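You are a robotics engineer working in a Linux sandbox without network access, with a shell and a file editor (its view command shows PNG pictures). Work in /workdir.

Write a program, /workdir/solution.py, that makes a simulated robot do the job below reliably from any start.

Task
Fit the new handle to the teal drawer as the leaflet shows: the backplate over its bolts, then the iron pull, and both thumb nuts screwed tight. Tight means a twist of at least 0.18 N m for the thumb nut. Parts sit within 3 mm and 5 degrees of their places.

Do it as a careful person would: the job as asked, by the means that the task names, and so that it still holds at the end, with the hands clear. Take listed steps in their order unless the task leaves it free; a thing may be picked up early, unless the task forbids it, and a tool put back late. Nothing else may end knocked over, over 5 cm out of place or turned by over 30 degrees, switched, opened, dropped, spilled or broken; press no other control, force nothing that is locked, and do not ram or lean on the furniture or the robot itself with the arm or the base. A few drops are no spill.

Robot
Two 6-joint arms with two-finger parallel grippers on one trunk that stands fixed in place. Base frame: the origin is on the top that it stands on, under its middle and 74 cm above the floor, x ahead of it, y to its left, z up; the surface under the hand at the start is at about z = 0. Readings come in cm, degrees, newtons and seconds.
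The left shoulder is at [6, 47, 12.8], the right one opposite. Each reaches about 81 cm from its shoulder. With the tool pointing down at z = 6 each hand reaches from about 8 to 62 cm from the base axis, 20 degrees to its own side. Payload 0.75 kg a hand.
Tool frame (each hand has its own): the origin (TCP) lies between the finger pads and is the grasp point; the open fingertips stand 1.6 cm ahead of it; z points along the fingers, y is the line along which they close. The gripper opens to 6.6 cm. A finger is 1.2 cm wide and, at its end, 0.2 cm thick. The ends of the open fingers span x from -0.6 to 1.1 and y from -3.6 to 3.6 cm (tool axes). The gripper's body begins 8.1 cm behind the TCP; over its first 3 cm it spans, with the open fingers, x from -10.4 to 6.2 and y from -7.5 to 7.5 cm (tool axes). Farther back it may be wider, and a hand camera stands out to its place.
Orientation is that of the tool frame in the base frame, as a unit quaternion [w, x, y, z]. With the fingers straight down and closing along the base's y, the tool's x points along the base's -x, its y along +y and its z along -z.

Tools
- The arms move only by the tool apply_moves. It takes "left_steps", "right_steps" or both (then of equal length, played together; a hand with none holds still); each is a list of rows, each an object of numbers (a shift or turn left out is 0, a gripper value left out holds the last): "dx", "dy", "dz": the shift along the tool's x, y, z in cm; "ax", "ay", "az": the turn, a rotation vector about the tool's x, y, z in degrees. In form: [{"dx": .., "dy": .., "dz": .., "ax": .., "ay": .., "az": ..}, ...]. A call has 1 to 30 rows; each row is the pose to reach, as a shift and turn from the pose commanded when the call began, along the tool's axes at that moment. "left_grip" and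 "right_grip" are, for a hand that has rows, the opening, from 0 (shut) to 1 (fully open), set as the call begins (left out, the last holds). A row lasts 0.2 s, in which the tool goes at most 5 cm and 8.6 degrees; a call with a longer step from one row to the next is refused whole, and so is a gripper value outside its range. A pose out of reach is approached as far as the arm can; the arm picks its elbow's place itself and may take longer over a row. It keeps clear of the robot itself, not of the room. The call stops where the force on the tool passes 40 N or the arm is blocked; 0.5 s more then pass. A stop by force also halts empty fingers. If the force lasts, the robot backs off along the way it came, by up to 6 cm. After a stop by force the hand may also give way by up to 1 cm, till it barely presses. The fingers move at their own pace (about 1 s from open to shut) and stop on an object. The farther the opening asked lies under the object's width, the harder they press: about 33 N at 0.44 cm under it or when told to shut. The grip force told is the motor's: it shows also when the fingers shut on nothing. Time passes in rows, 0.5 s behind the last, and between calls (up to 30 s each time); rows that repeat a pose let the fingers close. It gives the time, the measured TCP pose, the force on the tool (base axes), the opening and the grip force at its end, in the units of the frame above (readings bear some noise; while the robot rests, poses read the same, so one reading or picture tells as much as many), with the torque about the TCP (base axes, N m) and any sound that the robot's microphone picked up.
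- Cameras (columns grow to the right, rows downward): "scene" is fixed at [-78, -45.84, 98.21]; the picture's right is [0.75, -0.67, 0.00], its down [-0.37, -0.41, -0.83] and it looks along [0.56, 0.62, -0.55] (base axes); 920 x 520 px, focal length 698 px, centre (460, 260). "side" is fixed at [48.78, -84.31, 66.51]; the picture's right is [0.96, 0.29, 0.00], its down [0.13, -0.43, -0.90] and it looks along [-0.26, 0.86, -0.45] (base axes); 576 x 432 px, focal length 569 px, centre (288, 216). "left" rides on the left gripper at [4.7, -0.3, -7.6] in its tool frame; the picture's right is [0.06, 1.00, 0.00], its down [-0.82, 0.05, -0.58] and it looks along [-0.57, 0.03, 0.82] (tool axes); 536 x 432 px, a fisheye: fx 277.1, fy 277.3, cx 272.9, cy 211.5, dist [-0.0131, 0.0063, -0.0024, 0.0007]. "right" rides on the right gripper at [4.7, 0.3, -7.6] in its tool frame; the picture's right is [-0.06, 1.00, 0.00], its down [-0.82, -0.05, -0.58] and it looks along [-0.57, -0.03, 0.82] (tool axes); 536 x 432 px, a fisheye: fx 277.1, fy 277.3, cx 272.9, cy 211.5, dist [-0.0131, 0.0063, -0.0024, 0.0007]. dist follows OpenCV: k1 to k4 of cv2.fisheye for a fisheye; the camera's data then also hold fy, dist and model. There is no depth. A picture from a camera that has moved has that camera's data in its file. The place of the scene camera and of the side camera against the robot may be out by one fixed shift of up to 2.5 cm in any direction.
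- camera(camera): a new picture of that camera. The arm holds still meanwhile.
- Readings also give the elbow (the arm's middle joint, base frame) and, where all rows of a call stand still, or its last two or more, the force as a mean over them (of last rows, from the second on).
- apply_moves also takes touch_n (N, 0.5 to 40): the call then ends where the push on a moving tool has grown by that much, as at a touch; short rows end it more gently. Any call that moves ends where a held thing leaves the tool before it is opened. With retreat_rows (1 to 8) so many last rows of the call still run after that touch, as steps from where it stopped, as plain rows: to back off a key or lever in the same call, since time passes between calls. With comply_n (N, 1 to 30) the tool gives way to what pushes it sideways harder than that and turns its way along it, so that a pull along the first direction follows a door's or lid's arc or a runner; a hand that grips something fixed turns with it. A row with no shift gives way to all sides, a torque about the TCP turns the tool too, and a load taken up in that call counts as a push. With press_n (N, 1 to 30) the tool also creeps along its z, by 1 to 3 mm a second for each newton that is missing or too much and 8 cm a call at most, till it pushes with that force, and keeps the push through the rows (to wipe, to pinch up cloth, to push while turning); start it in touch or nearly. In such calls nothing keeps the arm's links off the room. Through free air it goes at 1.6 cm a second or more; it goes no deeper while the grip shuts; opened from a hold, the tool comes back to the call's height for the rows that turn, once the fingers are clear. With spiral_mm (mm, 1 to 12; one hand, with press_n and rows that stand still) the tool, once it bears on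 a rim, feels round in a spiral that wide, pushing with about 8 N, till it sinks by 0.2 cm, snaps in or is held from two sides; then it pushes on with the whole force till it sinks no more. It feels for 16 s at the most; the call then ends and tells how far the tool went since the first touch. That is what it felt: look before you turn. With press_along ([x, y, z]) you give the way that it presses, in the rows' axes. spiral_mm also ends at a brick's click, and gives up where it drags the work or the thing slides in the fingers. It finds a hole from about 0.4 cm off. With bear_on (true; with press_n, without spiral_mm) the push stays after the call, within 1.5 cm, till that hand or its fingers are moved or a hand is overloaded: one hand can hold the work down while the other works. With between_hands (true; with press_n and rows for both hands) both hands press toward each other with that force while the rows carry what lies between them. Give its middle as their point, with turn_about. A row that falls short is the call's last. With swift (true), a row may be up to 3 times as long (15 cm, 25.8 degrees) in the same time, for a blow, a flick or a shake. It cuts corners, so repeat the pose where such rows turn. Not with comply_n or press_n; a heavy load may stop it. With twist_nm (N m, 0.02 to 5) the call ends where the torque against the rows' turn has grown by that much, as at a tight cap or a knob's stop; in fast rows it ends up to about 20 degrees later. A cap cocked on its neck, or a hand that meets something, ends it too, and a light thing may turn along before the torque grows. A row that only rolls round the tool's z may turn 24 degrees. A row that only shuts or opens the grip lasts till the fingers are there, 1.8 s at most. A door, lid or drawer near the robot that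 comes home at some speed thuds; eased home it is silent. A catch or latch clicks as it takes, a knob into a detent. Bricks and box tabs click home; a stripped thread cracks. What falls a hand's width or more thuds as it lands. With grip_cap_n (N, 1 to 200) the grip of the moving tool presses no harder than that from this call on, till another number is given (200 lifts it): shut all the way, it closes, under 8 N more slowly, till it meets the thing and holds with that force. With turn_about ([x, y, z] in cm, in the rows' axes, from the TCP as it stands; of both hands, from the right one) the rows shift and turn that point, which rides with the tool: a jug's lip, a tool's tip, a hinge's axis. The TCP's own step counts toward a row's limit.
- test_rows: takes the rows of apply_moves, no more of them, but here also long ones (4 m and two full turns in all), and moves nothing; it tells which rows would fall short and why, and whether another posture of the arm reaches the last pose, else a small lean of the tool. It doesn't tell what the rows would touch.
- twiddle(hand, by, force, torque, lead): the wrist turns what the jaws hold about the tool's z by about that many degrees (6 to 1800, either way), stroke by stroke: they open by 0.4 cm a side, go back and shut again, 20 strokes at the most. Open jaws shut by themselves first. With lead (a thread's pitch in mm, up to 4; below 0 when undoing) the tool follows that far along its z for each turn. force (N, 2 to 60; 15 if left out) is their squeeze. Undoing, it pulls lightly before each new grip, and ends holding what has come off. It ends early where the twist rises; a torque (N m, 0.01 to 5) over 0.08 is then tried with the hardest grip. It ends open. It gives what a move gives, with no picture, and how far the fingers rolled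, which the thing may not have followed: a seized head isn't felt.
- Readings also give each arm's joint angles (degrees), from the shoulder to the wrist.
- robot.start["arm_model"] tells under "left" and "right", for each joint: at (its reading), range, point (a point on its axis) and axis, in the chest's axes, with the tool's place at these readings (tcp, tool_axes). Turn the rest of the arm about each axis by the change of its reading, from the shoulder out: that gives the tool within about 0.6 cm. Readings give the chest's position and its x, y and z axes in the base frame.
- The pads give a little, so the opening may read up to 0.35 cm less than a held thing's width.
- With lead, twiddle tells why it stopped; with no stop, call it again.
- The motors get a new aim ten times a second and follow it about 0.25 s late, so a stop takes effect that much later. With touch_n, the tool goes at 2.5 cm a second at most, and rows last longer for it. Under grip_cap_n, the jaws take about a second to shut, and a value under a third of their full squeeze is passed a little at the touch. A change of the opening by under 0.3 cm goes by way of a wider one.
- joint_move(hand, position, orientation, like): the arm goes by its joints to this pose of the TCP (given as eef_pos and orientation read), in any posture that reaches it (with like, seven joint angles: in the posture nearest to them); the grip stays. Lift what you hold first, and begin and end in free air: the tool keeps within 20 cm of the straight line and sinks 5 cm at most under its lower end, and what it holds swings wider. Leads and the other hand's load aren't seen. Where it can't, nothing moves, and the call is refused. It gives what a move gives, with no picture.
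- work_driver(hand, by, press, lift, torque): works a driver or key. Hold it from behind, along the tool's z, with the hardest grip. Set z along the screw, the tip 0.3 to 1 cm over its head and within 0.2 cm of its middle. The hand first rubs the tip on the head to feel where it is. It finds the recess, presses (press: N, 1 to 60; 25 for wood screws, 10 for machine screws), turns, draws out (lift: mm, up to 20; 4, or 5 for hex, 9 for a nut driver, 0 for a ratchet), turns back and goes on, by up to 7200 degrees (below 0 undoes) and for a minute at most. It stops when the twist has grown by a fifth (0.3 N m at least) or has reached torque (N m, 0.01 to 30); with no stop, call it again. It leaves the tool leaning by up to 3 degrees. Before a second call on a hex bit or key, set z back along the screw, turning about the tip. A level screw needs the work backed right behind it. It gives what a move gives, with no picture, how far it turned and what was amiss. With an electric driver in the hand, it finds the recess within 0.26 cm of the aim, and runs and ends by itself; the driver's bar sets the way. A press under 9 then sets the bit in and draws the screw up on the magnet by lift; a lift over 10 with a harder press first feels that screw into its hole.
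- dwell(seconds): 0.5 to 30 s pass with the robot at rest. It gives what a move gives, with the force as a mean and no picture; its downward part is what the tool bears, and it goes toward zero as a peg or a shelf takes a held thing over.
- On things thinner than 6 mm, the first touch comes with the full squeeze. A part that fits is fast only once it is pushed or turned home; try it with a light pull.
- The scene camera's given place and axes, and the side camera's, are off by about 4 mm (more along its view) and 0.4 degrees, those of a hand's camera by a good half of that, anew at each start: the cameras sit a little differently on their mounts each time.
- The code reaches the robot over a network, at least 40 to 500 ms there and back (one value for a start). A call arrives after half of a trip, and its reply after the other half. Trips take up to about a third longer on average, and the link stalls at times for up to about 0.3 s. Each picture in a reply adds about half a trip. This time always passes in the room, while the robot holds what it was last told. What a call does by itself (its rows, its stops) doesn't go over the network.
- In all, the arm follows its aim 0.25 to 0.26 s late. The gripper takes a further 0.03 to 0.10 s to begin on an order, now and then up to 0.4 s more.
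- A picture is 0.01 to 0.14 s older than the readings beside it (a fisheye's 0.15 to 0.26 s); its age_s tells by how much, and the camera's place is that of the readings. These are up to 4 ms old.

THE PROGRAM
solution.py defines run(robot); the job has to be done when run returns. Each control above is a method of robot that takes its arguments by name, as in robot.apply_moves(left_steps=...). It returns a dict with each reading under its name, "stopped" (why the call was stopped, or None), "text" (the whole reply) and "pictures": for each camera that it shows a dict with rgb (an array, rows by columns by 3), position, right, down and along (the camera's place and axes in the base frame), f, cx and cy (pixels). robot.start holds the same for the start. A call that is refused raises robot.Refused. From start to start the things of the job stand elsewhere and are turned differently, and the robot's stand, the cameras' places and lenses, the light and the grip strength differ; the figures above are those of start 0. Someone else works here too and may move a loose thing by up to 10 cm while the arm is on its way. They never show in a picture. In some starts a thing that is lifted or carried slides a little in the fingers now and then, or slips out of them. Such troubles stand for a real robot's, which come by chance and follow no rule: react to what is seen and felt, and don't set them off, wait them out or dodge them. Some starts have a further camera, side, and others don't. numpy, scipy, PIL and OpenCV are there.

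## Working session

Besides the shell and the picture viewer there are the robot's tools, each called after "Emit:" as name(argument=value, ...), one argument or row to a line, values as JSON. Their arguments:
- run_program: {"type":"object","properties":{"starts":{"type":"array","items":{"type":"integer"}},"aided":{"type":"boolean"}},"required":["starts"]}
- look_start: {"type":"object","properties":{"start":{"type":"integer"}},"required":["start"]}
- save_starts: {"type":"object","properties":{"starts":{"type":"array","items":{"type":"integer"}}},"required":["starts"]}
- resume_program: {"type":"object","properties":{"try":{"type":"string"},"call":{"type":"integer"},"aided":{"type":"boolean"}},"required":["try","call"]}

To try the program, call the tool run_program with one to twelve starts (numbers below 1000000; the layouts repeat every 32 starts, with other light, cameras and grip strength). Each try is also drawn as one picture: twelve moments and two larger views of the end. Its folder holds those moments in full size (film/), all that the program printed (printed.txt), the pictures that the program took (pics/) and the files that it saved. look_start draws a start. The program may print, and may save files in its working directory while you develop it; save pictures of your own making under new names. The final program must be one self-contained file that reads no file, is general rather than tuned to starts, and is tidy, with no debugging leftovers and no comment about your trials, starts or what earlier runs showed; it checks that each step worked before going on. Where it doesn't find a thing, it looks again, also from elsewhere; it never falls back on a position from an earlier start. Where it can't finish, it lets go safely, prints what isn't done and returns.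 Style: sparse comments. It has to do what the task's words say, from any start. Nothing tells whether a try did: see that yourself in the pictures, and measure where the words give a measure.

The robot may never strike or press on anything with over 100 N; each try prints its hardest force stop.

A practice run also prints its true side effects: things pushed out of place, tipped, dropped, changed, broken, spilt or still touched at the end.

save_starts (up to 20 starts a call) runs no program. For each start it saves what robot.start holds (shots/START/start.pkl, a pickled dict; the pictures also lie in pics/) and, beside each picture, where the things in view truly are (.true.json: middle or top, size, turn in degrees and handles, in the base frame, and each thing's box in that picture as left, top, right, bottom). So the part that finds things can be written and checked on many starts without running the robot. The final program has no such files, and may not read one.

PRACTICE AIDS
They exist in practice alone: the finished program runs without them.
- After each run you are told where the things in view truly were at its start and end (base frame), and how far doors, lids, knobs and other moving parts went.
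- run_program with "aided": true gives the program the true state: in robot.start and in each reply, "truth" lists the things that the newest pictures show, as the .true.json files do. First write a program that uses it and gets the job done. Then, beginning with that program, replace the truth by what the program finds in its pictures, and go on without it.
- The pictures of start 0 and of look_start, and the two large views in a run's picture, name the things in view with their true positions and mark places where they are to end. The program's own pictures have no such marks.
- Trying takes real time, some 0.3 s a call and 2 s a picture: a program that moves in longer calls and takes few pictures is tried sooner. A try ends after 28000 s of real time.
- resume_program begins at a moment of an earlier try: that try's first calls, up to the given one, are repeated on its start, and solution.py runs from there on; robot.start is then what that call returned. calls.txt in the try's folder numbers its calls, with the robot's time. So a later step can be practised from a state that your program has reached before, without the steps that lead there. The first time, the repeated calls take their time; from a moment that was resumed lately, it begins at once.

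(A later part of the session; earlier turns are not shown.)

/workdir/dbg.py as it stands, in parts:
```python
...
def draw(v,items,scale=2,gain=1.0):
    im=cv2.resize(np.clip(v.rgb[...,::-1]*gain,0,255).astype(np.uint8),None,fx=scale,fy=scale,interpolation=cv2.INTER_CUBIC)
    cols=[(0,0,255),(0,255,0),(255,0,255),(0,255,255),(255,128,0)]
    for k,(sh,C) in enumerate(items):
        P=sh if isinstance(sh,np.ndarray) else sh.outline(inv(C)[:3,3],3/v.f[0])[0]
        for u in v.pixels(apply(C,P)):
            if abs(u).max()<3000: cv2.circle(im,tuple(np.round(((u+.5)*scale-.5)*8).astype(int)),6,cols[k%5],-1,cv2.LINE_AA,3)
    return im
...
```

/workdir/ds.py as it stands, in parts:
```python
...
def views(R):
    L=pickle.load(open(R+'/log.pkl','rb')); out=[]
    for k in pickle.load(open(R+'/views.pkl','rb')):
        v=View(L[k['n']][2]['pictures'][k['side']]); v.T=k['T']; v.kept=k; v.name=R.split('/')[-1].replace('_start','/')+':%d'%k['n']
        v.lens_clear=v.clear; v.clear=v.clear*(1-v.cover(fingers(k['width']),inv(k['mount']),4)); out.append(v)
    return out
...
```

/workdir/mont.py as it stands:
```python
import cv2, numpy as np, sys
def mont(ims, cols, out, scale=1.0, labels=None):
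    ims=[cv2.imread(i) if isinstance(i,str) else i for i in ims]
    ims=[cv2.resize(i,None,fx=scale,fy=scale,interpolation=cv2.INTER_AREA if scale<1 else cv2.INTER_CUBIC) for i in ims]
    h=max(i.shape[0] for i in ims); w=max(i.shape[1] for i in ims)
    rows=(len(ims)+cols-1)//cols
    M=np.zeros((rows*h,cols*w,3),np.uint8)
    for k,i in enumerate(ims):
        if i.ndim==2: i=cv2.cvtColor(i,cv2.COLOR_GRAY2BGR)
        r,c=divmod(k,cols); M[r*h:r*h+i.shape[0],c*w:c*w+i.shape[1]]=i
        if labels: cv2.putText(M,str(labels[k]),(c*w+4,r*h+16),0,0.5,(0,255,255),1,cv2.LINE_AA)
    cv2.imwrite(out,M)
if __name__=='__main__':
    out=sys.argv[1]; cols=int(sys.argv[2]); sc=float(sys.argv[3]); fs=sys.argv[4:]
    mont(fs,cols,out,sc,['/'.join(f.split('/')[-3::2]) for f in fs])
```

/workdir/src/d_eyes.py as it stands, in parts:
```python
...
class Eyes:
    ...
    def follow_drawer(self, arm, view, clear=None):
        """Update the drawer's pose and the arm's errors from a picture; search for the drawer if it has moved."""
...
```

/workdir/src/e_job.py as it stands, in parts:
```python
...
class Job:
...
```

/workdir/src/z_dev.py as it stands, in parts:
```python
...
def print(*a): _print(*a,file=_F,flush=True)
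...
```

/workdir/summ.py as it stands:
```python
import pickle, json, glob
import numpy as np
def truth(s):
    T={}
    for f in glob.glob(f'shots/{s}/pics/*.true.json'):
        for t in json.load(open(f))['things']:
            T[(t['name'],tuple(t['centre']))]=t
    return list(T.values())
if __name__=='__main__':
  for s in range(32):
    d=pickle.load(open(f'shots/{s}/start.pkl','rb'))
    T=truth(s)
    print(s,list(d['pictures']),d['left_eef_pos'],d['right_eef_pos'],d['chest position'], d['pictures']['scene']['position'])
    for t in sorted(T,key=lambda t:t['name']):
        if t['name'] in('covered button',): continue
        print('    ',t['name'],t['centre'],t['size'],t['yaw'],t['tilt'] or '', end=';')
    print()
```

```bash
cd /workdir && cat src/d_eyes.py src/z_dev.py; cat build.sh ev.sh pr.sh ds.py
```

```text
from c_room import *  #DEV
note = show = keep = lambda *a: None  #DEV


# -------------------------------------------------------------- perception

class Eyes:
    """Finds things in pictures. `front` is the drawer's pose as the last picture showed it."""

    def __init__(self, room):
        self.room, self.belief = room, room.belief
        self.front = None
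        self.leaflet_votes, self.chip_votes = 0, np.zeros(2)

    def fit_fingers(self, arm, view):
        if arm.finger_fits < 3 and arm.width > OPEN - 0.15:
            C, H, S = self.belief.expect(arm, drawer=False)
            image = np.dstack([-view.g, 2 * view.b - 2.6 * view.r, 0.5 * view.g])
            fit = Fit(view, fingers(OPEN), image, C, S, (16, 10, 5, 2, 2), arm.lens.clear)
            if fit.share > 0.85:
                self.belief.absorb(H, S, fit)
                arm.finger_fits += 1

    def look(self, arm):
        view = arm.look()
        self.fit_fingers(arm, view)
        keep(self, arm, view)  #LOG
        return view

    @staticmethod
    def spot_drawer(view):
        return match(view, teal(view), FRONT, up(TOP), (28, 5), 30, range(0, 180, 4), 0.02, 0.6, 1.5)[0]

    def fit_drawer(self, arm, view, clear, search):
        C, H, S = self.belief.expect(arm, drawer=True)
        near = likeliest(view, FRONT, cv2.GaussianBlur(teal(view), (0, 0), 2), C, S, clear, 1.3) if search else C
        riders, strays = [], []
        for part in self.room.parts[::-1]:
            if part.fitted is not None:
                if part.kind is not THUMB_NUT:
                    riders.append((part.kind.shape.moved(part.fitted), part.kind.on_drawer(view), clear))
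                clear = clear * (1 - view.cover(part.kind.shape, near @ part.fitted, 3))
            elif part.pose is not None and part is not arm.load and part.pose[2, 3] > TOP - 2:
                clear = clear * (1 - view.cover(part.kind.shape, near @ inv(self.belief.drawer) @ part.pose, 4))

        def marks(C):
            found = chips(view, C, clear * (1 - view.cover(BOLTS, C, 3)))
            both_ways = np.array([CHIPS, -CHIPS])
            apart = norm(found[None, :, None] - both_ways[:, None], axis=3)
            self.chip_votes += (apart.min(2) < 0.25).sum(1)
            way = self.chip_votes.argmax()
            known = apart[way].min(1) < 0.5
            strays.append((~known).sum())
            return both_ways[way, apart[way].argmin(1)[known]], view.pixels(apply(C, found[known]))

        fit = Fit(view, FRONT, view.g - view.r, C, S, (14, 8, 5, 3, 2), clear, marks, 2, begin=near, riders=riders)
        note(' drawer', fit.share, fit.good, fit.marks, strays[-1], search, fit.shift)  #LOG
        show('drawer', view, getattr(view, 'items', []) + [(FRONT, fit.C), (BOLTS, fit.C)] + [(r[0], fit.C) for r in riders])  #LOG
        return H, S, fit, fit.share > 0.7 and fit.good > 40 and strays[-1] <= 1 + fit.marks

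    def follow_drawer(self, arm, view, clear=None):
        """Update the drawer's pose and the arm's errors from a picture; search for the drawer if it has moved."""
        belief, clear = self.belief, view.clear if clear is None else clear
        H, S, fit, sound = self.fit_drawer(arm, view, clear, not arm.calibrated)
        if not sound:
            kept = belief.P.copy()
            belief.loosen_drawer(8)
            wide = self.fit_drawer(arm, view, clear, True)
            if wide[2].share > 0.6 and wide[2].good + 5 * wide[2].marks > 1.1 * fit.good + 5 * fit.marks:
                H, S, fit, _ = wide
            else:
                belief.P = kept
        if fit.share < 0.5 or fit.good < 30:
            raise Trouble("the drawer is not where it was")
        belief.absorb(H, S, fit)
        view.T, arm.calibrated = arm.camera, True
        self.front = view.T @ fit.C

    def open_table(self, view):
        """Mask of the pixels that show the table."""
        h, w = view.r.shape
        rays = view.rays(np.stack(np.meshgrid(np.arange(1.5, w, 4), np.arange(1.5, h, 4)), -1)) @ view.T[:3, :3].T
        eye = view.T[:3, 3]
        ground = eye + rays * eye[2] / np.maximum(-rays[..., 2:], 0.05)
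        shown = ~np.any([box.hides(eye, ground) for box in self.room.in_sight()], 0) & (rays[..., 2] < -0.25)
        return view.clear * cv2.resize(cv2.erode(shown.astype(np.float32), None), (w, h),
                                       interpolation=cv2.INTER_NEAREST)

    def find_leaflet(self, view):
        places = np.array([pose((x, y, 0), (0, 0, yaw)) for x in np.arange(40, 58, 0.75) for y in range(-22, 38)
                           for yaw in range(-10, 11, 2)]) @ turn(y=35)
        rim = np.array([(0, y, 0) for y in range(-20, 21, 2)] + [(0, s * 21, z) for s in (1, -1) for z in range(1, 20, 2)])
        inward = 0.7 * np.array([(0, 0, 1)] * 21 + [(0, -1, 0)] * 10 + [(0, 1, 0)] * 10)
        light = np.log(cv2.GaussianBlur(white(view), (0, 0), 1) + 10)
        clear = view.clear * (1 - view.cover(FRONT, inv(view.T) @ self.belief.drawer, 4))
        inner, outer = (view.pixels(apply_each(inv(view.T) @ places, P)) for P in (rim + inward, rim - inward))
        step = np.clip(sample(light, inner) - sample(light, outer), -0.1, 0.4) - 0.12
        self.leaflet_votes = self.leaflet_votes + (step * sample(clear, inner) * sample(clear, outer)).sum(1)
        if self.leaflet_votes.max() > 3:
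            self.room.leaflet = places[self.leaflet_votes.argmax()]
        note(' leaflet', self.leaflet_votes.max(), untwist(places[self.leaflet_votes.argmax()] @ turn(y=-35) @ pose((9.6, 0, 0))))  #LOG

    def measure(self, view, kind, W, table=None):
        """How well the part's outline shows near the pose W, from 0 to 1, and its pose."""
        on_table = self.room.floor(W[:3, 3]) == 0
        clear = view.clear if not on_table else self.open_table(view) if table is None else table
        C, image = inv(view.T) @ W, kind.image(view)
        far = norm(C[:3, 3])
        reaches = (int(np.clip(300 / far, 5, 20)), int(np.clip(150 / far, 4, 10)), 4, 2, 2)
        long = kind is not THUMB_NUT
        step = 3 if long else 2
        fit = Fit(view, kind.shape, image, C, spread(1, 1, 0.1, 0.4, 0.4, 4 if long else 0.01), reaches, clear, step=step)
        if long:
            leaning = Fit(view, kind.shape, image, fit.C, spread(0.5, 0.5, 0.6, 4, 4, 2), (8, 4, 2, 2), clear, step=step)
            fit = leaning if leaning.good > 1.08 * fit.good + 3 else fit
        whole = len(kind.shape.outline(inv(fit.C)[:3, 3], step / view.f[0])[0])
        quality = fit.good / max(fit.seen, (0.4 if long else 0.7) * whole) - 0.3 * max(abs(fit.swell) - 1, 0)
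        return quality, view.T @ fit.C

    def height_on_bolt(self, view, seat):
        C = inv(view.T) @ self.front @ pose((*seat[:2, 3], 1.2))
        fit = Fit(view, NUT, THUMB_NUT.image(view), C, spread(0.12, 0.12, 0.6, 1, 1, 0.01), (16, 8, 4, 2, 2), step=2)
        note(' on bolt', fit.share, fit.swell, fit.shift + [0, 0, 1.2, 0, 0, 0]); show('nut', view, [(NUT, fit.C)])  #LOG
        return 1.2 + fit.shift[2] if fit.share > 0.5 and fit.good > 20 and norm(fit.shift[:2]) < 0.5 else None

    def search(self, view, kind):
        """All that looks like a loose part of this kind, as (quality, pose)."""
        table, eye, D = self.open_table(view), view.T[:3, 3], self.belief.drawer
        ahead = view.T[:3, :3] @ [0, -0.42, 0.91]
        middle = eye + ahead * eye[2] / max(-ahead[2], 0.6)
        levels = [(z, kind.on_table, table, middle, min(14 + 0.7 * eye[2], 42))
                  for z in ((0, 1.4) if kind is BACKPLATE else (0,))]
        if eye[2] > TOP + 8:
            levels.append((TOP + min(kind.seat, 0.2), kind.on_drawer, view.clear, D[:3, 3], 16))
        found, long = [], kind is not THUMB_NUT
        for z, feature, clear, middle, radius in levels:
            for score, W in match(view, feature(view), kind.shape, up(z), middle, radius,
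                                  range(0, 180, 4) if long else (0,), 4 if long else 12, 0.3 if long else 0.2,
                                  count=2 if long else 5, clear=clear):
                if score > 0.45 and self.may_lie(kind, W):
                    quality, W = self.measure(view, kind, W, table)
                    found.append(((score + quality) / 2 if long else 0.8 * score + 0.2 * quality, W))
                    note('  cand', kind.name, score, quality, untwist(W))  #LOG
        if not long:
            for seat in (pose((x, 0, 1.55)) for x in (SPAN, -SPAN)):
                if self.may_lie(kind, D @ seat) and self.height_on_bolt(view, seat) is not None:
                    found.append((1.0, D @ seat))
        show('search', view, [(kind.shape, inv(view.T) @ W) for q, W in found if q > .4])  #LOG
        return sorted(found, key=lambda f: -f[0])

    def may_lie(self, kind, W):
        x, y, z = p = W[:3, 3]
        taken = [(self.belief.drawer @ part.fitted)[:2, 3] for part in self.room.parts
                 if part.kind is kind and part.fitted is not None]
        return (-10 < x < 56 and -48 < y < 66 and abs(self.room.floor(p) - z) < 5
                and all(norm(p[:2] - other) > 2 for other in taken))

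    def follow_load(self, arm, view):
        """Measure where the held part sits in the fingers; gives the pixels that it leaves clear."""
        kind, to_camera = arm.load.kind, inv(arm.mount)
        image, A = kind.image(view, held=True), adjoint(inv(arm.taken))
        give = (0.25, 0.08, 0.4, 3, 4, 1) if kind is THUMB_NUT else (0.4, 0.12, 0.25, 4, 4, 1.5)

        def attempt(hold, slack):
            return Fit(view, kind.shape, image, to_camera @ arm.taken, slack ** 2 * A @ spread(*give) @ A.T,
                       (14, 8, 4, 2, 2), step=2.5, begin=to_camera @ hold)

        fit = attempt(arm.hold, 1)
        if fit.share < 0.72 or abs(fit.swell) > 1.4:
            slid = [pose((x, 0, z), (roll, pitch, 0)) @ arm.hold for x, z, roll, pitch in (
                (0, 0, 0, 0), (1, 0, 0, 0), (-1, 0, 0, 0), (0, 0.6, 0, 0), (0, 0, 0, 10), (0, 0, 0, -10),
                (0, 0, 0, 22), (0, 0, 0, -22), (0, 0, 15, 0), (0, 0, -15, 0))]
            fit = max([fit] + [attempt(hold, 2.5) for hold in slid], key=lambda f: f.good)
            if fit.share > 0.6:
                arm.taken = arm.mount @ fit.C
        note(' held', fit.share, fit.swell, untwist(turn(y=180) @ arm.mount @ fit.C))  #LOG
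        view.items = [(kind.shape, fit.C)]  #LOG
        if fit.share < 0.45:
            show('held', view, view.items)  #LOG
            raise Trouble(f"the {kind.name} cannot be made out in the fingers")
        arm.hold = arm.mount @ fit.C
        return view.clear * (1 - view.cover(kind.shape, fit.C, 3))
import pickle, time, traceback
np.set_printoptions(precision=2,suppress=True,linewidth=200)
class _Rec:
    def __init__(s,robot):
        s.r=robot; s.start=robot.start; s.Refused=robot.Refused; s.log=[('start',{},robot.start)]; s.n=0; s.truth=robot.start.get('truth',[])
    def __getattr__(s,name):
        def f(**kw):
            r=getattr(s.r,name)(**kw); s.n+=1; s.log.append((name,kw,r)); s.truth=r.get('truth',s.truth)
            extra=[l for l in r['text'].split('\n') if not l.startswith(('t:','left_','right_','chest','head pan','taken','left joints','right joints','stops so far'))]
            if extra and 'torque grew' not in extra[0]: note('  !',name,' | '.join(extra)[:160])
            return r
        return f
REC=None; _k=[0]
_F=open('notes.txt','w'); _print=print
def print(*a): _print(*a,file=_F,flush=True)
def note(*a): print(REC.n if REC else '',*[round(float(x),2) if isinstance(x,(float,np.floating)) else x for x in a])
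def show(tag,v,items):
    sc=1.5; im=cv2.resize(np.clip(v.rgb[...,::-1],0,255).astype(np.uint8),None,fx=sc,fy=sc,interpolation=cv2.INTER_CUBIC)
    cols=[(0,0,255),(0,255,0),(255,0,255),(0,255,255),(255,128,0)]
    for k,(sh,C) in enumerate(items):
        P=sh if isinstance(sh,np.ndarray) else sh.outline(inv(C)[:3,3],5/v.f[0])[0]
        for u in v.pixels(apply(C,P)):
            if abs(u).max()<3000: cv2.circle(im,tuple(np.round(((u+.5)*sc-.5)*8).astype(int)),6,cols[k%5],-1,cv2.LINE_AA,3)
    _k[0]+=1; cv2.imwrite(f'd{REC.n:03d}_{_k[0]:03d}_{tag}.jpg',im,[1,88])
def true(name): return [(t['centre'],t['yaw'],t['tilt'],t['foot_top_z']) for t in REC.truth if name in t['name']]
KEPT=[]
def keep(eyes,arm,view):
    cp=lambda x: None if x is None else np.array(x)
    KEPT.append(dict(n=REC.n,view=view,side=arm.side,mount=arm.mount,q=arm.q.copy(),width=arm.width,truth=REC.truth,eyes=eyes,
        load=arm.load and arm.load.kind.name,hold=cp(arm.hold),taken=cp(arm.taken),x=eyes.belief.x.copy(),P=eyes.belief.P.copy(),base=cp(eyes.belief.base),calibrated=arm.calibrated,
        parts=[(cp(p.pose),cp(p.fitted)) for p in eyes.room.parts]))
def dump():
    for k in KEPT:
        v=k.pop('view'); e=k.pop('eyes'); k.update(T=v.T,leaflet=e.room.leaflet,rest=e.room.rest)
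    pickle.dump(KEPT,open('views.pkl','wb'))
_run=run
def run(robot):
    global REC
    REC=_Rec(robot); t0=time.process_time()
    try: _run(REC)
    except Exception: traceback.print_exc(file=_F); _print('CRASH')
    finally:
        print('cpu',round(time.process_time()-t0)); pickle.dump(REC.log,open('log.pkl','wb')); dump()
#!/bin/bash
cd /workdir; cat "$@" | grep -v '#DEV' > solution.py; python3 -c "import ast;ast.parse(open('solution.py').read())"
#!/bin/bash
# ev.sh run : events of all starts of a run
for R in /workdir/runs/$(printf %03d $1)_*; do echo "== ${R##*/}"; grep -E "${2:-\^\^\^|Stopped|Twist|cpu|Error|File|  !}" $R/notes.txt | tr -s ' ' | sed 's/\], /]/g; s/, /,/g' | cut -c1-${3:-150} | head -${4:-14}; done
#!/bin/bash
# pr.sh start [exclude] : brief log of the newest run of that start
R=$(ls -d /workdir/runs/*_start$1 | tail -1); F=$R/notes.txt; [ -f $F ] || F=$R/printed.txt
grep -v '^ *$' $F | grep -Ev "${2:-drawer (0\.9|1\.0)|cand|seat\?|leaflet|stroke.*True}" | tr -s ' ' | cut -c1-150
from dbg import *
from d_eyes import *
import os
def views(R):
    L=pickle.load(open(R+'/log.pkl','rb')); out=[]
    for k in pickle.load(open(R+'/views.pkl','rb')):
        v=View(L[k['n']][2]['pictures'][k['side']]); v.T=k['T']; v.kept=k; v.name=R.split('/')[-1].replace('_start','/')+':%d'%k['n']
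        v.lens_clear=v.clear; v.clear=v.clear*(1-v.cover(fingers(k['width']),inv(k['mount']),4)); out.append(v)
    return out
def truths(v,name):
    """true poses mapped into the believed frame through the drawer"""
    k=v.kept; d=[t for t in k['truth'] if 'drawer' in t['name']]; M=np.eye(4)
    if d and k['base'] is not None and k['calibrated']:
        D=k['base']@twist(k['x'][24:]); M=pose([*(D[:2,3]-d[0]['centre'][:2]),0])
    return [(apply(M,t['centre']),t['yaw'],t['tilt']) for t in k['truth'] if name in t['name']]
def cropat(v,p,r,size=150,im=None,sc=1):
    c=apply(inv(v.T),p); u=v.pixels(c); R=r/norm(c)*v.f[0]
    x,y=np.meshgrid(*[np.linspace(a-R,a+R,size) for a in u])
    return cv2.remap(np.clip(v.rgb[...,::-1],0,255).astype(np.uint8) if im is None else im,np.float32((x+.5)*sc-.5),np.float32((y+.5)*sc-.5),cv2.INTER_CUBIC)
```

```bash
cd /workdir && cat src/e_job.py
```

```text
from d_eyes import *  #DEV


# --------------------------------------------------------------------- job

LOOKOUTS = ((36, 18), (17, 24), (40, 36), (20, 4), (8, 22), (26, 46))
TIGHT = 0.18
FRICTION = 0.03


class Unfinished(Exception):
    pass


class Job:
    def __init__(self, robot):
        self.robot, self.belief = robot, Belief()
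        self.arms = [Arm(robot, side, self.belief.x[slot]) for side, slot in Belief.SLOTS.items()]
        self.parts = [Part(BACKPLATE), Part(HANDLE), Part(THUMB_NUT), Part(THUMB_NUT)]
        self.room = Room(self.belief, self.arms, self.parts)
        self.eyes = Eyes(self.room)
        self.false_leads, self.viewed_from = [], []

    def persist(self, step, tries, *arguments):
        for _ in range(tries):
            try:
                return step(*arguments)
            except (Trouble, self.robot.Refused) as trouble:
                reason = str(trouble)
                print("Trying again:", reason)
                note('^^^', reason[:60], [t[:3] for n in ('backplate', 'iron pull', 'thumb') for t in true(n)])  #LOG
        raise Unfinished(reason)

    # moving

    def travel(self, arm, T, width=None):
        for other in self.arms:
            if other is not arm:
                self.park(other)
        self.arm = arm
        way = [arm.q] + self.room.route(arm, T)
        if width is not None and width > arm.width + 0.3 and len(way) > 2:
            arm.follow(way[1:-1], 3)
            way = way[-2:]
        arm.follow(way[1:], 3, rest=3, width=width)
        arm.trim_lag(way[-2])

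    def park(self, arm):
        if arm.sign * arm.tool[1, 3] < 41 or arm.tool[2, 3] < 28:
            arm.follow(self.room.route(arm, grasp_pose((27, 45 * arm.sign, 33), 0)), 3, rest=2)

    def let_go(self):
        arm, part = self.arm, self.arm.load
        part.pose, arm.load = arm.tool @ arm.hold, None
        arm.grip(part.kind.openings[1])
        arm.slide(arm.tool @ up(-4))

    # finding

    def lookouts(self, first):
        for some in (LOOKOUTS[:2], LOOKOUTS[2:]):
            for arm in sorted(self.arms, key=lambda arm: arm is not first):
                for x, y in some:
                    poses = np.array([grasp_pose((x, y * arm.sign, z), 0, pitch, roll * arm.sign)
                                      for z in (33, 28) for pitch, roll in ((0, 0), (8, -12), (12, -25))])
                    cost = self.room.cost(arm, poses, OPEN, backs=(0,)) + 0.5 * np.arange(len(poses))
                    if cost.min() < np.inf:
                        yield arm, poses[cost.argmin()]

    def find_drawer(self):
        for arm in self.arms:
            self.eyes.fit_fingers(arm, arm.lens)
        views = [View(picture) for picture in self.robot.start["pictures"].values()] if self.belief.base is None else []
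        score, W = max(map(self.eyes.spot_drawer, views), key=lambda found: found[0], default=(0, None))
        note('drawer hint', score, W is not None and untwist(W))  #LOG
        for arm, T in self.lookouts(self.arms[0]):
            if score > 0.5:
                break
            self.travel(arm, T, OPEN)
            score, W = self.eyes.spot_drawer(self.eyes.look(arm))
        if score <= 0.5:
            raise Trouble("the drawer is not in view")
        self.belief.place_drawer(W)
        self.study_drawer(self.arms[0])

    def study_drawer(self, arm):
        """Two views of the drawer give its place and how far the arm's readings are off."""
        for distances in ((26, 32, 40), (18, 23, 29, 36)):
            top = apply(self.belief.drawer, lattice((-16, -5.6, 0), (16, 5.6, 0), 3))
            self.travel(*self.room.viewpoint([arm], top, distances, self.viewed_from), OPEN)
            self.viewed_from.append(arm.camera[:3, 3])
            self.eyes.follow_drawer(arm, self.eyes.look(arm))
        note('calibrated', arm.side, arm.error, untwist(self.belief.drawer))  #LOG

    def view_from(self, arm, T):
        if not arm.calibrated:
            self.study_drawer(arm)
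        self.travel(arm, T, OPEN)
        return self.eyes.look(arm)

    def take_in(self, views, parts, least=0.58, near=None):
        """Give each of the parts that has no known place the likeliest one in the pictures."""
        for kind in {part.kind: None for part in parts if part.pose is None}:
            found = [(quality - 0.2 * sum(norm(W[:2, 3] - p) < 2 for k, p in self.false_leads if k is kind), W)
                     for view in views for quality, W in self.eyes.search(view, kind)]
            for quality, W in sorted(found, key=lambda f: (0 if near is None else 0.02 * norm(f[1][:3, 3] - near)) - f[0]):
                alike = [part for part in self.parts if part.kind is kind]
                missing = [part for part in parts if part.kind is kind and part.pose is None]
                known = any(p.pose is not None and norm((p.pose - W)[:2, 3]) < 2.2 for p in alike)
                if quality > least and missing and not known:
                    self.set_place(missing[0], W)

    def set_place(self, part, W):
        part.pose = W
        if part.kind is BACKPLATE and abs(W[2, 3] - 1.4) < 0.5:
            self.room.rest = W

    def survey(self):
        views = [self.view_from(arm, T) for arm, T in itertools.islice(self.lookouts(self.arms[0]), 2)]
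        for view in views:
            self.eyes.find_leaflet(view)
        self.take_in(views, self.parts)

    def find(self, part):
        """Look for a part, first about the place where it was last known and then all over the table."""
        used = []
        for radius, distances in ((7, (24, 30, 38)), (13, (34, 42)), (13, (34, 42))) if part.last is not None else ():
            around = part.last * [1, 1, 0] + lathe([(radius, 0), (radius / 2, 0), (1, 0)], n=10)
            around[:, 2] = [self.room.floor(p) for p in around]
            arms = [arm for arm in self.arms if arm.calibrated]
            view = self.view_from(*self.room.viewpoint(arms, around, distances, used))
            used.append(view.T[:3, 3])
            self.take_in([view], [part], near=part.last)
            if part.pose is not None:
                return
        others = [part] + [other for other in self.parts if other is not part]
        for least in (0.58, 0.42):
            for arm, T in self.lookouts(self.arms[part.kind is THUMB_NUT]):
                view = self.view_from(arm, T)
                if self.room.leaflet is None:
                    self.eyes.find_leaflet(view)
                self.take_in([view], others if least > 0.5 else [part], least)
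                if part.pose is not None:
                    return
        raise Unfinished(f"the {part.kind.name} is not to be seen")

    def look_again(self, part):
        """Measure the part from where the hand is; follow it if it has moved."""
        view, before = self.eyes.look(self.arm), part.pose
        if before[2, 3] > TOP - 2:
            self.belief.loosen_drawer()
            self.eyes.follow_drawer(self.arm, view)
        quality, W = self.eyes.measure(view, part.kind, before)
        note(' part', part.kind.name, quality, untwist(inv(before) @ W)); show('part', view, [(part.kind.shape, inv(view.T) @ W)])  #LOG
        if quality < 0.62:
            part.pose, part.last = None, before[:3, 3]
            self.take_in([view], [part], max(quality, 0.55), part.last)
        if part.pose is before or (part.pose is None and quality > 0.55):
            self.set_place(part, W)
        if part.pose is None:
            self.false_leads.append((part.kind, before[:2, 3]))
            raise Trouble(f"the {part.kind.name} is not where it was")

    # handling

    def pick(self, part, goals):
        _, arm, grasp, width = self.room.plan_grasp(part, goals)
        note('plan', part.kind.name, _, arm.side, untwist(grasp @ turn(y=180)), width)  #LOG
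        if not arm.calibrated:
            self.study_drawer(arm)
        planned = part.pose @ grasp
        bearable = self.room.cost(arm, planned, width, part) + 4
        self.travel(arm, planned @ up(-9), width)
        for back in (3.5, 0, None):
            self.look_again(part)
            T = part.pose @ grasp
            off = untwist(inv(planned) @ T)
            if norm(off[:3]) > (2.5 if back else 0.6) or norm(off[3:]) > 12 or self.room.cost(arm, T, width, part) > bearable:
                raise Trouble(f"the {part.kind.name} has moved")
            planned = T
            if back is not None:
                arm.slide(T @ up(-back), 1.5 if back else 0.7)
            else:
                arm.settle(T, (0.15, 0.15, 0.12, 1, 2, 1) if part.kind is THUMB_NUT else (0.3, 0.15, 0.13, 1, 2, 1))
        hold = inv(arm.tool) @ part.pose
        hold[1, 3] -= (hold @ [0, 0, part.kind.grip_height, 1])[1]
        arm.load, arm.hold, arm.taken = part, hold, hold
        arm.grip(0)
        note('grasped', arm.width, untwist(turn(y=180) @ hold))  #LOG
        arm.slide(arm.tool @ up(-3))

    def watch(self):
        """Measure the drawer, and the held part, anew; gives the part's pose in the drawer's frame."""
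        arm = self.arm
        view = self.eyes.look(arm)
        clear = self.eyes.follow_load(arm, view)
        self.belief.loosen_drawer()
        self.eyes.follow_drawer(arm, view, clear)
        return inv(self.eyes.front) @ arm.tool @ arm.hold

    def set_down(self, W):
        arm = self.arm
        self.travel(arm, up(3) @ W @ inv(arm.hold))
        T = W @ inv(arm.hold)
        lowest = apply(T, hand_points(arm.load.kind.openings[1])[1])[:, 2].min()
        arm.slide(up(max(self.room.floor(W[:3, 3]) - lowest, 0) + 0.05) @ T, 0.5)
        part = arm.load
        self.let_go()
        part.pose = W

    def slip_on(self, W):
        """Bring the held part over the bolts that stand at W, see that they enter it, lower it and let go."""
        arm, part = self.arm, self.arm.load
        nut = part.kind is THUMB_NUT
        self.travel(arm, up(TOP + BOLT + 2.2 - W[2, 3]) @ W @ inv(arm.hold))
        self.watch()
        seat = min((seat @ R for seat in self.seats(part) for R in part.kind.turns),
                   key=lambda seat: norm(untwist(inv(self.eyes.front @ seat) @ W) * [1, 1, 1, 0, 0, 0.3]))
        seat[2, 3] = 0

        def tool_at(z, aside=(0, 0)):
            return self.eyes.front @ pose((*aside, z)) @ seat @ inv(arm.hold)

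        def offset():
            holes = apply(self.watch(), part.kind.holes) - apply(seat, part.kind.holes)
            note('  holes', holes.ravel(), arm.lag[1], [t[:3] for t in true({'pull': 'iron pull', 'thumb nut': 'thumb'}.get(part.kind.name, 'backplate')) if t[0][2] > 10])  #LOG
            return norm(holes[:, :2], axis=1).max(), holes[:, 2].max()

        if norm((tool_at(BOLT + 2.2) - arm.tool)[:3, 3]) > 2.5:
            raise Trouble("the drawer or the held part has moved")
        for ahead, across in ((0, 0), (0, 0), (0.14, 0), (-0.14, 0), (0, 0.14), (0, -0.14), (0.28, 0), (-0.28, 0)):
            aside = (inv(self.eyes.front) @ arm.tool)[:2, :2] @ (ahead, across)
            if self.room.put_costs(arm, part, [W], inv(arm.hold)[None])[0].min() == np.inf:
                raise Trouble(f"the {part.kind.name} has turned in the fingers")
            arm.slide(tool_at(BOLT + 1, aside), 0.7)
            offset()
            arm.settle(tool_at(BOLT + 0.6, aside), (0.06, 0.06, 0.25, 1, 0.6, 4 if nut else 0.25), arm.hold)
            entered = tool_at(BOLT - (0.5 if nut else 0.8), aside)
            arm.slide(entered, 0.35)
            arm.settle(entered, (0.15, 0.15, 0.25, 3, 1.5, 5), arm.hold, 3)
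            miss, height = offset()
            if miss < 0.6 and height < BOLT - (0.15 if nut else 0.35):
                break
            arm.slide(up(0.9) @ arm.tool, 0.7)
        else:
            raise Trouble(f"the {part.kind.name} does not go over its bolts")
        if not nut:
            T = tool_at(part.kind.seat + 0.25)
            arm.slide(up(max(TOP + 0.2 - apply(T, hand_points(part.kind.openings[1])[1])[:, 2].min(), 0)) @ T, 0.4)
        self.let_go()
        part.pose = self.eyes.front @ up(1.55 if nut else part.kind.seat) @ seat
        if not nut:
            self.look_again(part)

    def seats(self, part):
        if part.kind is not THUMB_NUT:
            return [up(part.kind.seat)]
        taken = [other.fitted[0, 3] for other in self.parts if other.kind is THUMB_NUT and other.fitted is not None]
        return [pose((x, 0, 1.55)) for x in (SPAN, -SPAN) if x not in taken]

    def seat_of(self, part):
        """The seat that the part has been seen on, if any."""
        if part.pose is None or self.arm.load:
            return None
        X = inv(self.eyes.front) @ part.pose
        for seat in self.seats(part):
            off = min((apply(X @ R, part.kind.holes) - apply(seat, part.kind.holes) for R in part.kind.turns), key=norm)
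            if norm(off) < 3: note('  seat?', off.ravel(), tilt_of(X))  #LOG
            if (abs(off) < ((1, 1, 2) if part.kind is THUMB_NUT else (0.25, 0.2, 0.28))).all() and tilt_of(X) < 4:
                return seat
        return None

    def bring(self, part):
        """Carry the part to its seat, by way of a new grasp if need be."""
        for _ in range(4):
            if not self.arm.load and part.pose is None:
                self.find(part)
                if self.seat_of(part) is not None:
                    self.travel(*self.room.viewpoint([self.arm], apply(part.pose, part.kind.points), (17, 22, 28)))
                    self.look_again(part)
            if self.seat_of(part) is not None:
                return self.seat_of(part)
            goals = [self.belief.drawer @ seat for seat in self.seats(part)]
            if not self.arm.load:
                self.pick(part, goals)
            goal, W = self.room.plan_site(self.arm, goals)
            note('site', goal, untwist(W))  #LOG
            if goal is None:
                self.set_down(W)
            else:
                self.slip_on(W)
        raise Trouble(f"the {part.kind.name} is not in its place yet")

    # screwing

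    def screwing_pose(self, arm, seat, height):
        """Upright tool over a bolt with the fingertips at this height and the wrist in the middle of its roll."""
        T = self.eyes.front @ grasp_pose((*seat[:2, 3], height + TIP), 0)
        return T @ turn(z=-arm.angles(T)[5])

    def plan_screwing(self, part, seat):
        """The arm for a bolt, the range in which its wrist can roll there, and the roll for looking at it."""
        rolls, plans = np.arange(-130, 131, 10), []
        for arm in self.arms:
            T = self.screwing_pose(arm, seat, 1.2) @ np.array([turn(z=roll) for roll in rolls])
            cost = self.room.cost(arm, T, 3.5, part, (0,))
            runs, _ = ndi.label(cost < cost.min() + 7)
            free = runs == 1 + np.argmax(np.bincount(runs, minlength=2)[1:])
            if free.sum() > 4:
                plans.append((cost.min() + 0.3 * (~free).sum() - (arm is self.arm), arm, rolls[free]))
        if not plans:
            raise Unfinished("no hand can stand upright over the bolt")
        _, arm, (low, *_, high) = min(plans, key=lambda plan: plan[0])
        along = yaw_of(inv(self.screwing_pose(arm, seat, 0)) @ self.eyes.front)
        return arm, low, high, np.clip(min(wrap(along + np.array([60, -60, 120, -120])), key=abs), low, high - 40)

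    def nut_height(self, part, seat):
        view = self.eyes.look(self.arm)
        self.belief.loosen_drawer()
        self.eyes.follow_drawer(self.arm, view)
        height = self.eyes.height_on_bolt(view, seat)
        if height is None:
            part.pose, part.last = None, part.pose[:3, 3]
            raise Trouble("the thumb nut is not on its bolt")
        part.pose = self.eyes.front @ pose((*seat[:2, 3], height))
        return height

    def run_along(self, T, begin, end, by):
        """Spin the nut with a light grip, in strokes from one roll of the wrist to another, till it resists."""
        arm = self.arm
        arm.settle(T, (0.07, 0.07, 0.12, 0.8, 0.8, 5), up(1.2))
        stance = arm.angles(T) + SAG
        for _ in range(int(np.ceil(by / abs(end - begin)))):
            arm.roll(stance, begin)
            arm.pinch(THUMB_NUT, 11)
            free = arm.roll(stance, end, twist_nm=0.085)
            note('  stroke', round(arm.q[5] - begin), free, arm.torque, arm.width, (inv(self.eyes.front) @ arm.tool @ up(TIP))[:3, 3], [t[:3] for t in true('thumb') if norm(t[0][:2] - arm.tool[:2, 3]) < 4])  #LOG
            arm.grip(3.6)
            if not free:
                break
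        arm.roll(stance, stance[5])

    def wrench(self, T, way):
        """A short stroke with the hardest grip and the nut in the middle of the pads; gives the twist reached."""
        arm, twists = self.arm, []
        arm.settle(T @ pose((-0.22, 0, 0)), (0.08, 0.08, 0.1, 0.8, 0.8, 3), up(1.2))
        stance = arm.q + arm.lag
        arm.pinch(THUMB_NUT)
        while len(twists) < 3 and max(twists, default=0) < 0.33:
            arm.roll(stance, stance[5] + way * (6 + 5 * len(twists)), rest=2)
            twists.append(way * arm.torque)
        note('  wrench', np.array(twists), arm.lag[5], arm.width, (inv(self.eyes.front) @ arm.tool @ up(TIP))[:3, 3], [t[:3] for t in true('thumb') if norm(t[0][:2] - arm.tool[:2, 3]) < 4])  #LOG
        arm.grip(3.6)
        arm.roll(stance, stance[5])
        return max(twists)

    def screw(self, part, seat):
        arm, low, high, facing = self.plan_screwing(part, seat)
        if not arm.calibrated:
            self.study_drawer(arm)

        def tool_at(height):
            return self.screwing_pose(arm, seat, height) @ turn(z=facing)

        note('screw', arm.side, low, high, facing)  #LOG
        self.travel(arm, tool_at(4.6), 3.7)
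        self.nut_height(part, seat)
        arm.slide(tool_at(1.5), 0.6)
        try:
            self.nut_height(part, seat)
            for _ in range(5):
                self.run_along(tool_at(1.25), low, high, 2600)
                self.nut_height(part, seat)
                twists = []
                while len(twists) < 10 and min(twists[-2:], default=1) > 0.1:
                    twists.append(self.wrench(tool_at(1.1) @ turn(z=12 * (len(twists) % 3)), 1))
                    if sum(np.clip(np.array(twists) - TIGHT - FRICTION, 0, 0.09)) > 0.2:
                        break
                if sum(twist > TIGHT + FRICTION for twist in twists) > 1:
                    if self.nut_height(part, seat) < part.kind.seat + 0.3:
                        print(f"Twist on the thumb nut: {max(twists) - FRICTION:.2f} N m.")
                        return
                    for _ in range(4):
                        self.wrench(tool_at(1.1), -1)
                    self.run_along(tool_at(1.25), high, low, 720)
            raise Trouble("the thumb nut did not come tight")
        finally:
            arm.grip(3.7)
            arm.slide(arm.tool @ up(-3.5))

    def fit(self, part):
        seat = self.bring(part)
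        if part.kind is THUMB_NUT:
            self.screw(part, seat)
            seat = pose((*seat[:2, 3], part.kind.seat))
        part.fitted = seat

    def leave(self):
        arm = self.arm
        if arm.load:
            self.set_down(arm.load.pose)
        if arm.width < 3:
            arm.grip(3.7)
        for arm in self.arms:
            self.park(arm)

    def work(self):
        try:
            self.persist(self.find_drawer, 3)
            self.persist(self.survey, 3)
            for part in self.parts:
                self.persist(self.fit, 12, part)
                print(f"The {part.kind.name} is fitted.")
        except Unfinished as reason:
            print(f"Stopped: {reason}.")
            print("Not fitted:", ", ".join(part.kind.name for part in self.parts if part.fitted is None))
        try:
            self.persist(self.leave, 3)
        except Unfinished as reason:
            print(f"The hands are not clear: {reason}.")


def run(robot):
    Job(robot).work()
```

```bash
cd /workdir && ls runs | tail -20 && cat dbg.py && ls *.py *.sh && cat t16.py
```

```text
011_start15
012_start47
013_start47
014_start47
015_start47
016_start47
017_start29
018_start29
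019_start29
020_start29
021_start0
021_start29
022_start0
022_start1
022_start2
022_start3
022_start4
022_start5
022_start6
022_start7
import sys; sys.path.insert(0,'/workdir/src')
import cv2, numpy as np, pickle, glob
from mont import mont
from a_vision import *
np.set_printoptions(precision=2,suppress=True,linewidth=220)
def draw(v,items,scale=2,gain=1.0):
    im=cv2.resize(np.clip(v.rgb[...,::-1]*gain,0,255).astype(np.uint8),None,fx=scale,fy=scale,interpolation=cv2.INTER_CUBIC)
    cols=[(0,0,255),(0,255,0),(255,0,255),(0,255,255),(255,128,0)]
    for k,(sh,C) in enumerate(items):
        P=sh if isinstance(sh,np.ndarray) else sh.outline(inv(C)[:3,3],3/v.f[0])[0]
        for u in v.pixels(apply(C,P)):
            if abs(u).max()<3000: cv2.circle(im,tuple(np.round(((u+.5)*scale-.5)*8).astype(int)),6,cols[k%5],-1,cv2.LINE_AA,3)
    return im
def readpose(r,h):
    q=r[h+'_orientation']; T=pose(r[h+'_eef_pos']); T[:3,:3]=Rotation.from_quat([*q[1:],q[0]]).as_matrix(); return T
def lastrun(k=-1): return sorted(glob.glob('/workdir/runs/*'),key=lambda s:int(s.split('/')[-1].split('_')[0]))[k]
build.sh
cams.py
cm.py
crop.py
dbg.py
dev.sh
ds.py
ed.py
ev.sh
lay.py
mont.py
pr.sh
rbuild.sh
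rd.py
solution.py
summ.py
t1.py
t10.py
t11.py
t12.py
t13.py
t14.py
t15.py
t16.py
t17.py
t18.py
t19.py
t2.py
t3.py
t4.py
t5.py
t6.py
t7.py
t8.py
from dbg import *
from c_room import *
from summ import truth
import types,time,sys
from multiprocessing import Pool
def lean(G):
    z=G[:3,2]; y=G[:3,1]; x=G[:3,0]; return 'p%.0f r%.0f'%(np.degrees(np.arctan2(-x[2],-z[2])),np.degrees(np.arcsin(y[2])))
def one(s):
    d=pickle.load(open(f'shots/{s}/start.pkl','rb')); b=Belief(); R=types.SimpleNamespace(start=d)
    arms=[Arm(R,h,b.x[b.SLOTS[h]]) for h in('left','right')]; parts=[]; room=Room(b,arms,parts)
    for t in sorted(truth(s),key=lambda t:t['name']):
        P=lambda z:pose([*t['centre'][:2],z],[0,0,t['yaw']])
        if 'drawer' in t['name']: b.place_drawer(P(TOP))
        if 'backplate' in t['name']: parts.append(Part(BACKPLATE,P(1.4))); room.rest=P(1.4)
        if 'iron pull' in t['name']: parts.append(Part(HANDLE,P(0)))
        if 'thumb' in t['name']: parts.append(Part(THUMB_NUT,P(0)))
        if t['name']=='leaflet' and t['centre'][1]>-30: room.leaflet=P(0)@turn(z=90)@pose((-9.6,0,0),(0,35,0))
    out=f'{s:2d}'; t0=time.time(); bolts=[8,-8]
    for p in parts:
        goals=[b.drawer@pose((x,0,1.2)) for x in (bolts if p.kind is THUMB_NUT else [0])]
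        out+=' | '+p.kind.name[-5:]
        for k in range(3):
            try: c,arm,G,w=room.plan_grasp(p,goals)
            except Trouble as e: out+=' FAIL'; break
            gap=room.clearance(arm,arm.angles((p.pose@G)[None]),w,p)[0]
            arm.load,arm.hold=p,inv(G); i,W=room.plan_site(arm,goals)
            out+=f' {arm.side[0].upper()}{c:.0f} {lean(G)}'+(f' g{gap:.1f}' if gap<2 else '')
            arm.q=arm.angles(p.pose@G@up(-4)); arm.width=p.kind.width
            try: room.route(arm,up(4)@W@G)
            except Trouble: out+=' NOROUTE'
            arm.load=None; p.pose=W
            if i is not None:
                p.fitted=W
                if p.kind is THUMB_NUT: bolts.pop(i)
                break
            out+=f' >{W[:3,3].round().astype(int)}'
    return out+f' {time.time()-t0:.0f}s'
if __name__=='__main__':
    for l in Pool(2).map(one,range(32)): print(l)
```

```bash
cd /workdir && cat > t20.py <<'E'
from ds import *
import d_eyes, types, time
from e_job import Job
def rebuild(R,v,L=None):
    L=L or pickle.load(open(R+'/log.pkl','rb')); k=v.kept
    job=Job(types.SimpleNamespace(start=L[0][2],Refused=KeyError))
    b=job.belief; b.x[:]=k['x']; b.P=k['P'].copy(); b.base=k['base']
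    arm=[a for a in job.arms if a.side==k['side']][0]; arm.q=k['q']; arm.width=k['width']; arm.calibrated=k['calibrated']; arm.finger_fits=3
    for p,(P,F) in zip(job.parts,k['parts']): p.pose,p.fitted=P,F
    job.room.leaflet,job.room.rest=k['leaflet'],k['rest']; job.arm=arm
    if k['load']:
        arm.load=[p for p in job.parts if p.kind.name==k['load'] and p.fitted is None][0]; arm.hold,arm.taken=k['hold'],k['taken']
    v.T=arm.camera
    return job,arm
if __name__=='__main__':
    ims=[]
    for s,ns in ((3,[80]),(4,[121,233]),(2,[131,355]),(1,[337])):
        R=f'runs/022_start{s}'
        for v in views(R):
            if v.kept['n'] in ns:
                job,arm=rebuild(R,v); out=[]
                d_eyes.note=lambda *a: print(v.name,*a[:6],a[6].round(1))
                d_eyes.show=lambda t,v,items: out.append(draw(v,items,1))
                t=time.time()
                try: job.eyes.follow_drawer(arm,v)
                except Trouble as e: print('TROUBLE',e)
                print(round(time.time()-t,1),'s',arm.error[:6]); ims.append(out[-1])
    cv2.imwrite('v/a.png',np.vstack([np.hstack(ims[:3]),np.hstack(ims[3:6])]))
E
python3 t20.py
```

```text
022/3:80  drawer 0.7978339350180506 221 5 0 True [-0.   0.1  1.1 -1.9 -0.7 -2.4]
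0.2 s [ 0.78  0.31  0.2  -1.4   0.41 -1.03]
022/4:121  drawer 0.5108359133126935 165 1 2 False [ 0.  -0.   0.  -0.4  0.1 -0.1]
022/4:121  drawer 0.5784615384615385 188 1 2 True [ 0.1  0.  -0.  -0.3  0.1 -0.3]
0.5 s [-0.6   0.45  0.18  4.89  0.71 -0.01]
022/4:233  drawer 0.6335877862595419 166 3 0 True [-0.1 -1.1  0.4 -0.3 -0.   1.4]
022/4:233  drawer 0.7131782945736435 184 2 0 True [-0.1 -0.9  0.3  0.4  0.6  2.1]
0.6 s [-0.06  0.76  0.   -1.38 -0.16  2.02]
022/2:355  drawer 0.5142857142857142 180 4 0 False [-0.   0.3  0.   0.  -0.1  0.4]
022/2:355  drawer 0.5210084033613446 186 4 0 True [-0.   0.3  0.   0.  -0.2  0.5]
0.3 s [ 1.16 -0.38  0.67 -2.53 -0.84 -1.65]
022/1:337  drawer 0.6275659824046921 214 2 1 False [-0.  -0.   0.  -0.1  0.2  0. ]
022/1:337  drawer 0.6235294117647059 212 2 1 True [-0.1 -0.   0.  -0.1  0.2 -0. ]
0.3 s [ 0.46 -0.18 -0.03 -0.43 -0.02 -0.54]Traceback (most recent call last):
  File "/workdir/t20.py", line 28, in <module>
    cv2.imwrite('v/a.png',np.vstack([np.hstack(ims[:3]),np.hstack(ims[3:6])]))
                          ~~~~~~~~~^^^^^^^^^^^^^^^^^^^^^^^^^^^^^^^^^^^^^^^^^^
    return _nx.concatenate(arrs, 0, dtype=dtype, casting=casting)
           ~~~~~~~~~~~~~~~^^^^^^^^^^^^^^^^^^^^^^^^^^^^^^^^^^^^^^^
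ValueError: all the input array dimensions except for the concatenation axis must match exactly, but along dimension 1, the array at index 0 has size 1608 and the array at index 1 has size 1072
```

View /workdir/v/a.png

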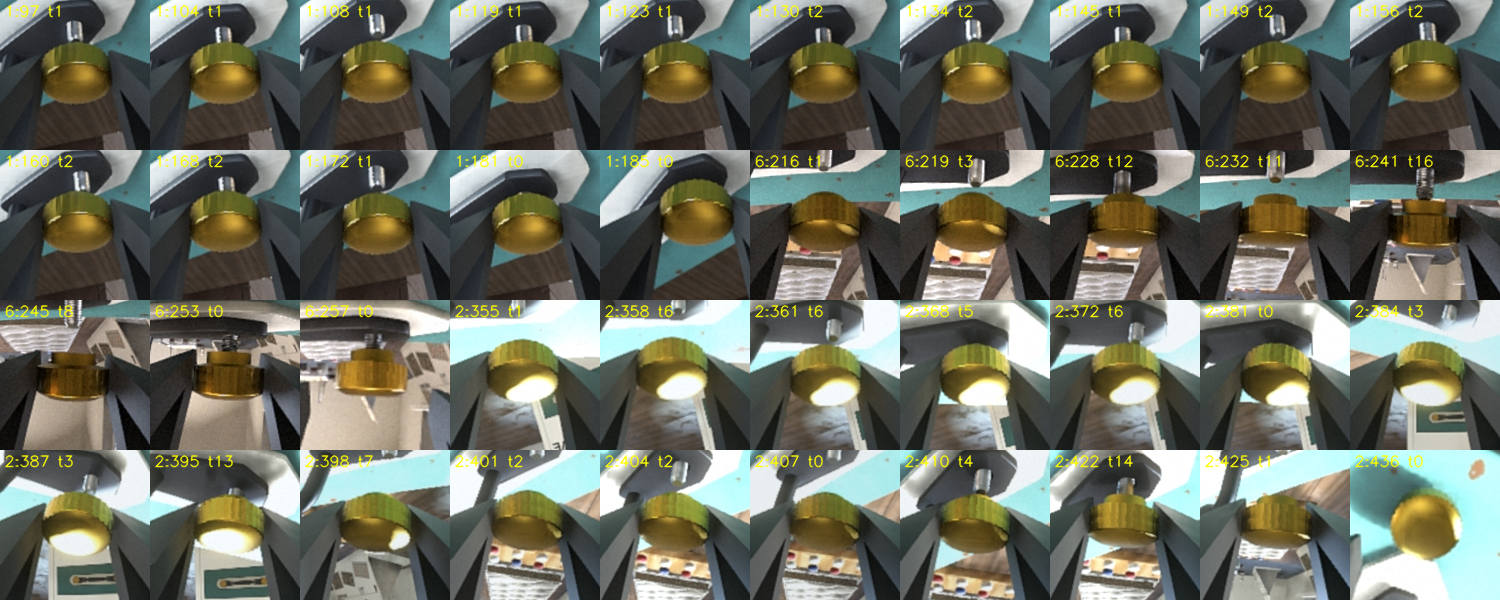

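```bash
cd /workdir && sed -i 's/cv2.imwrite(.v\/a.png.,np.vstack.*/ims+=[0*ims[0]]*(6-len(ims)); cv2.imwrite("v\/a.png",np.vstack([np.hstack(ims[:3]),np.hstack(ims[3:6])]))/' t20.py && python3 t20.py >/dev/null
```

```text
(no output)
```

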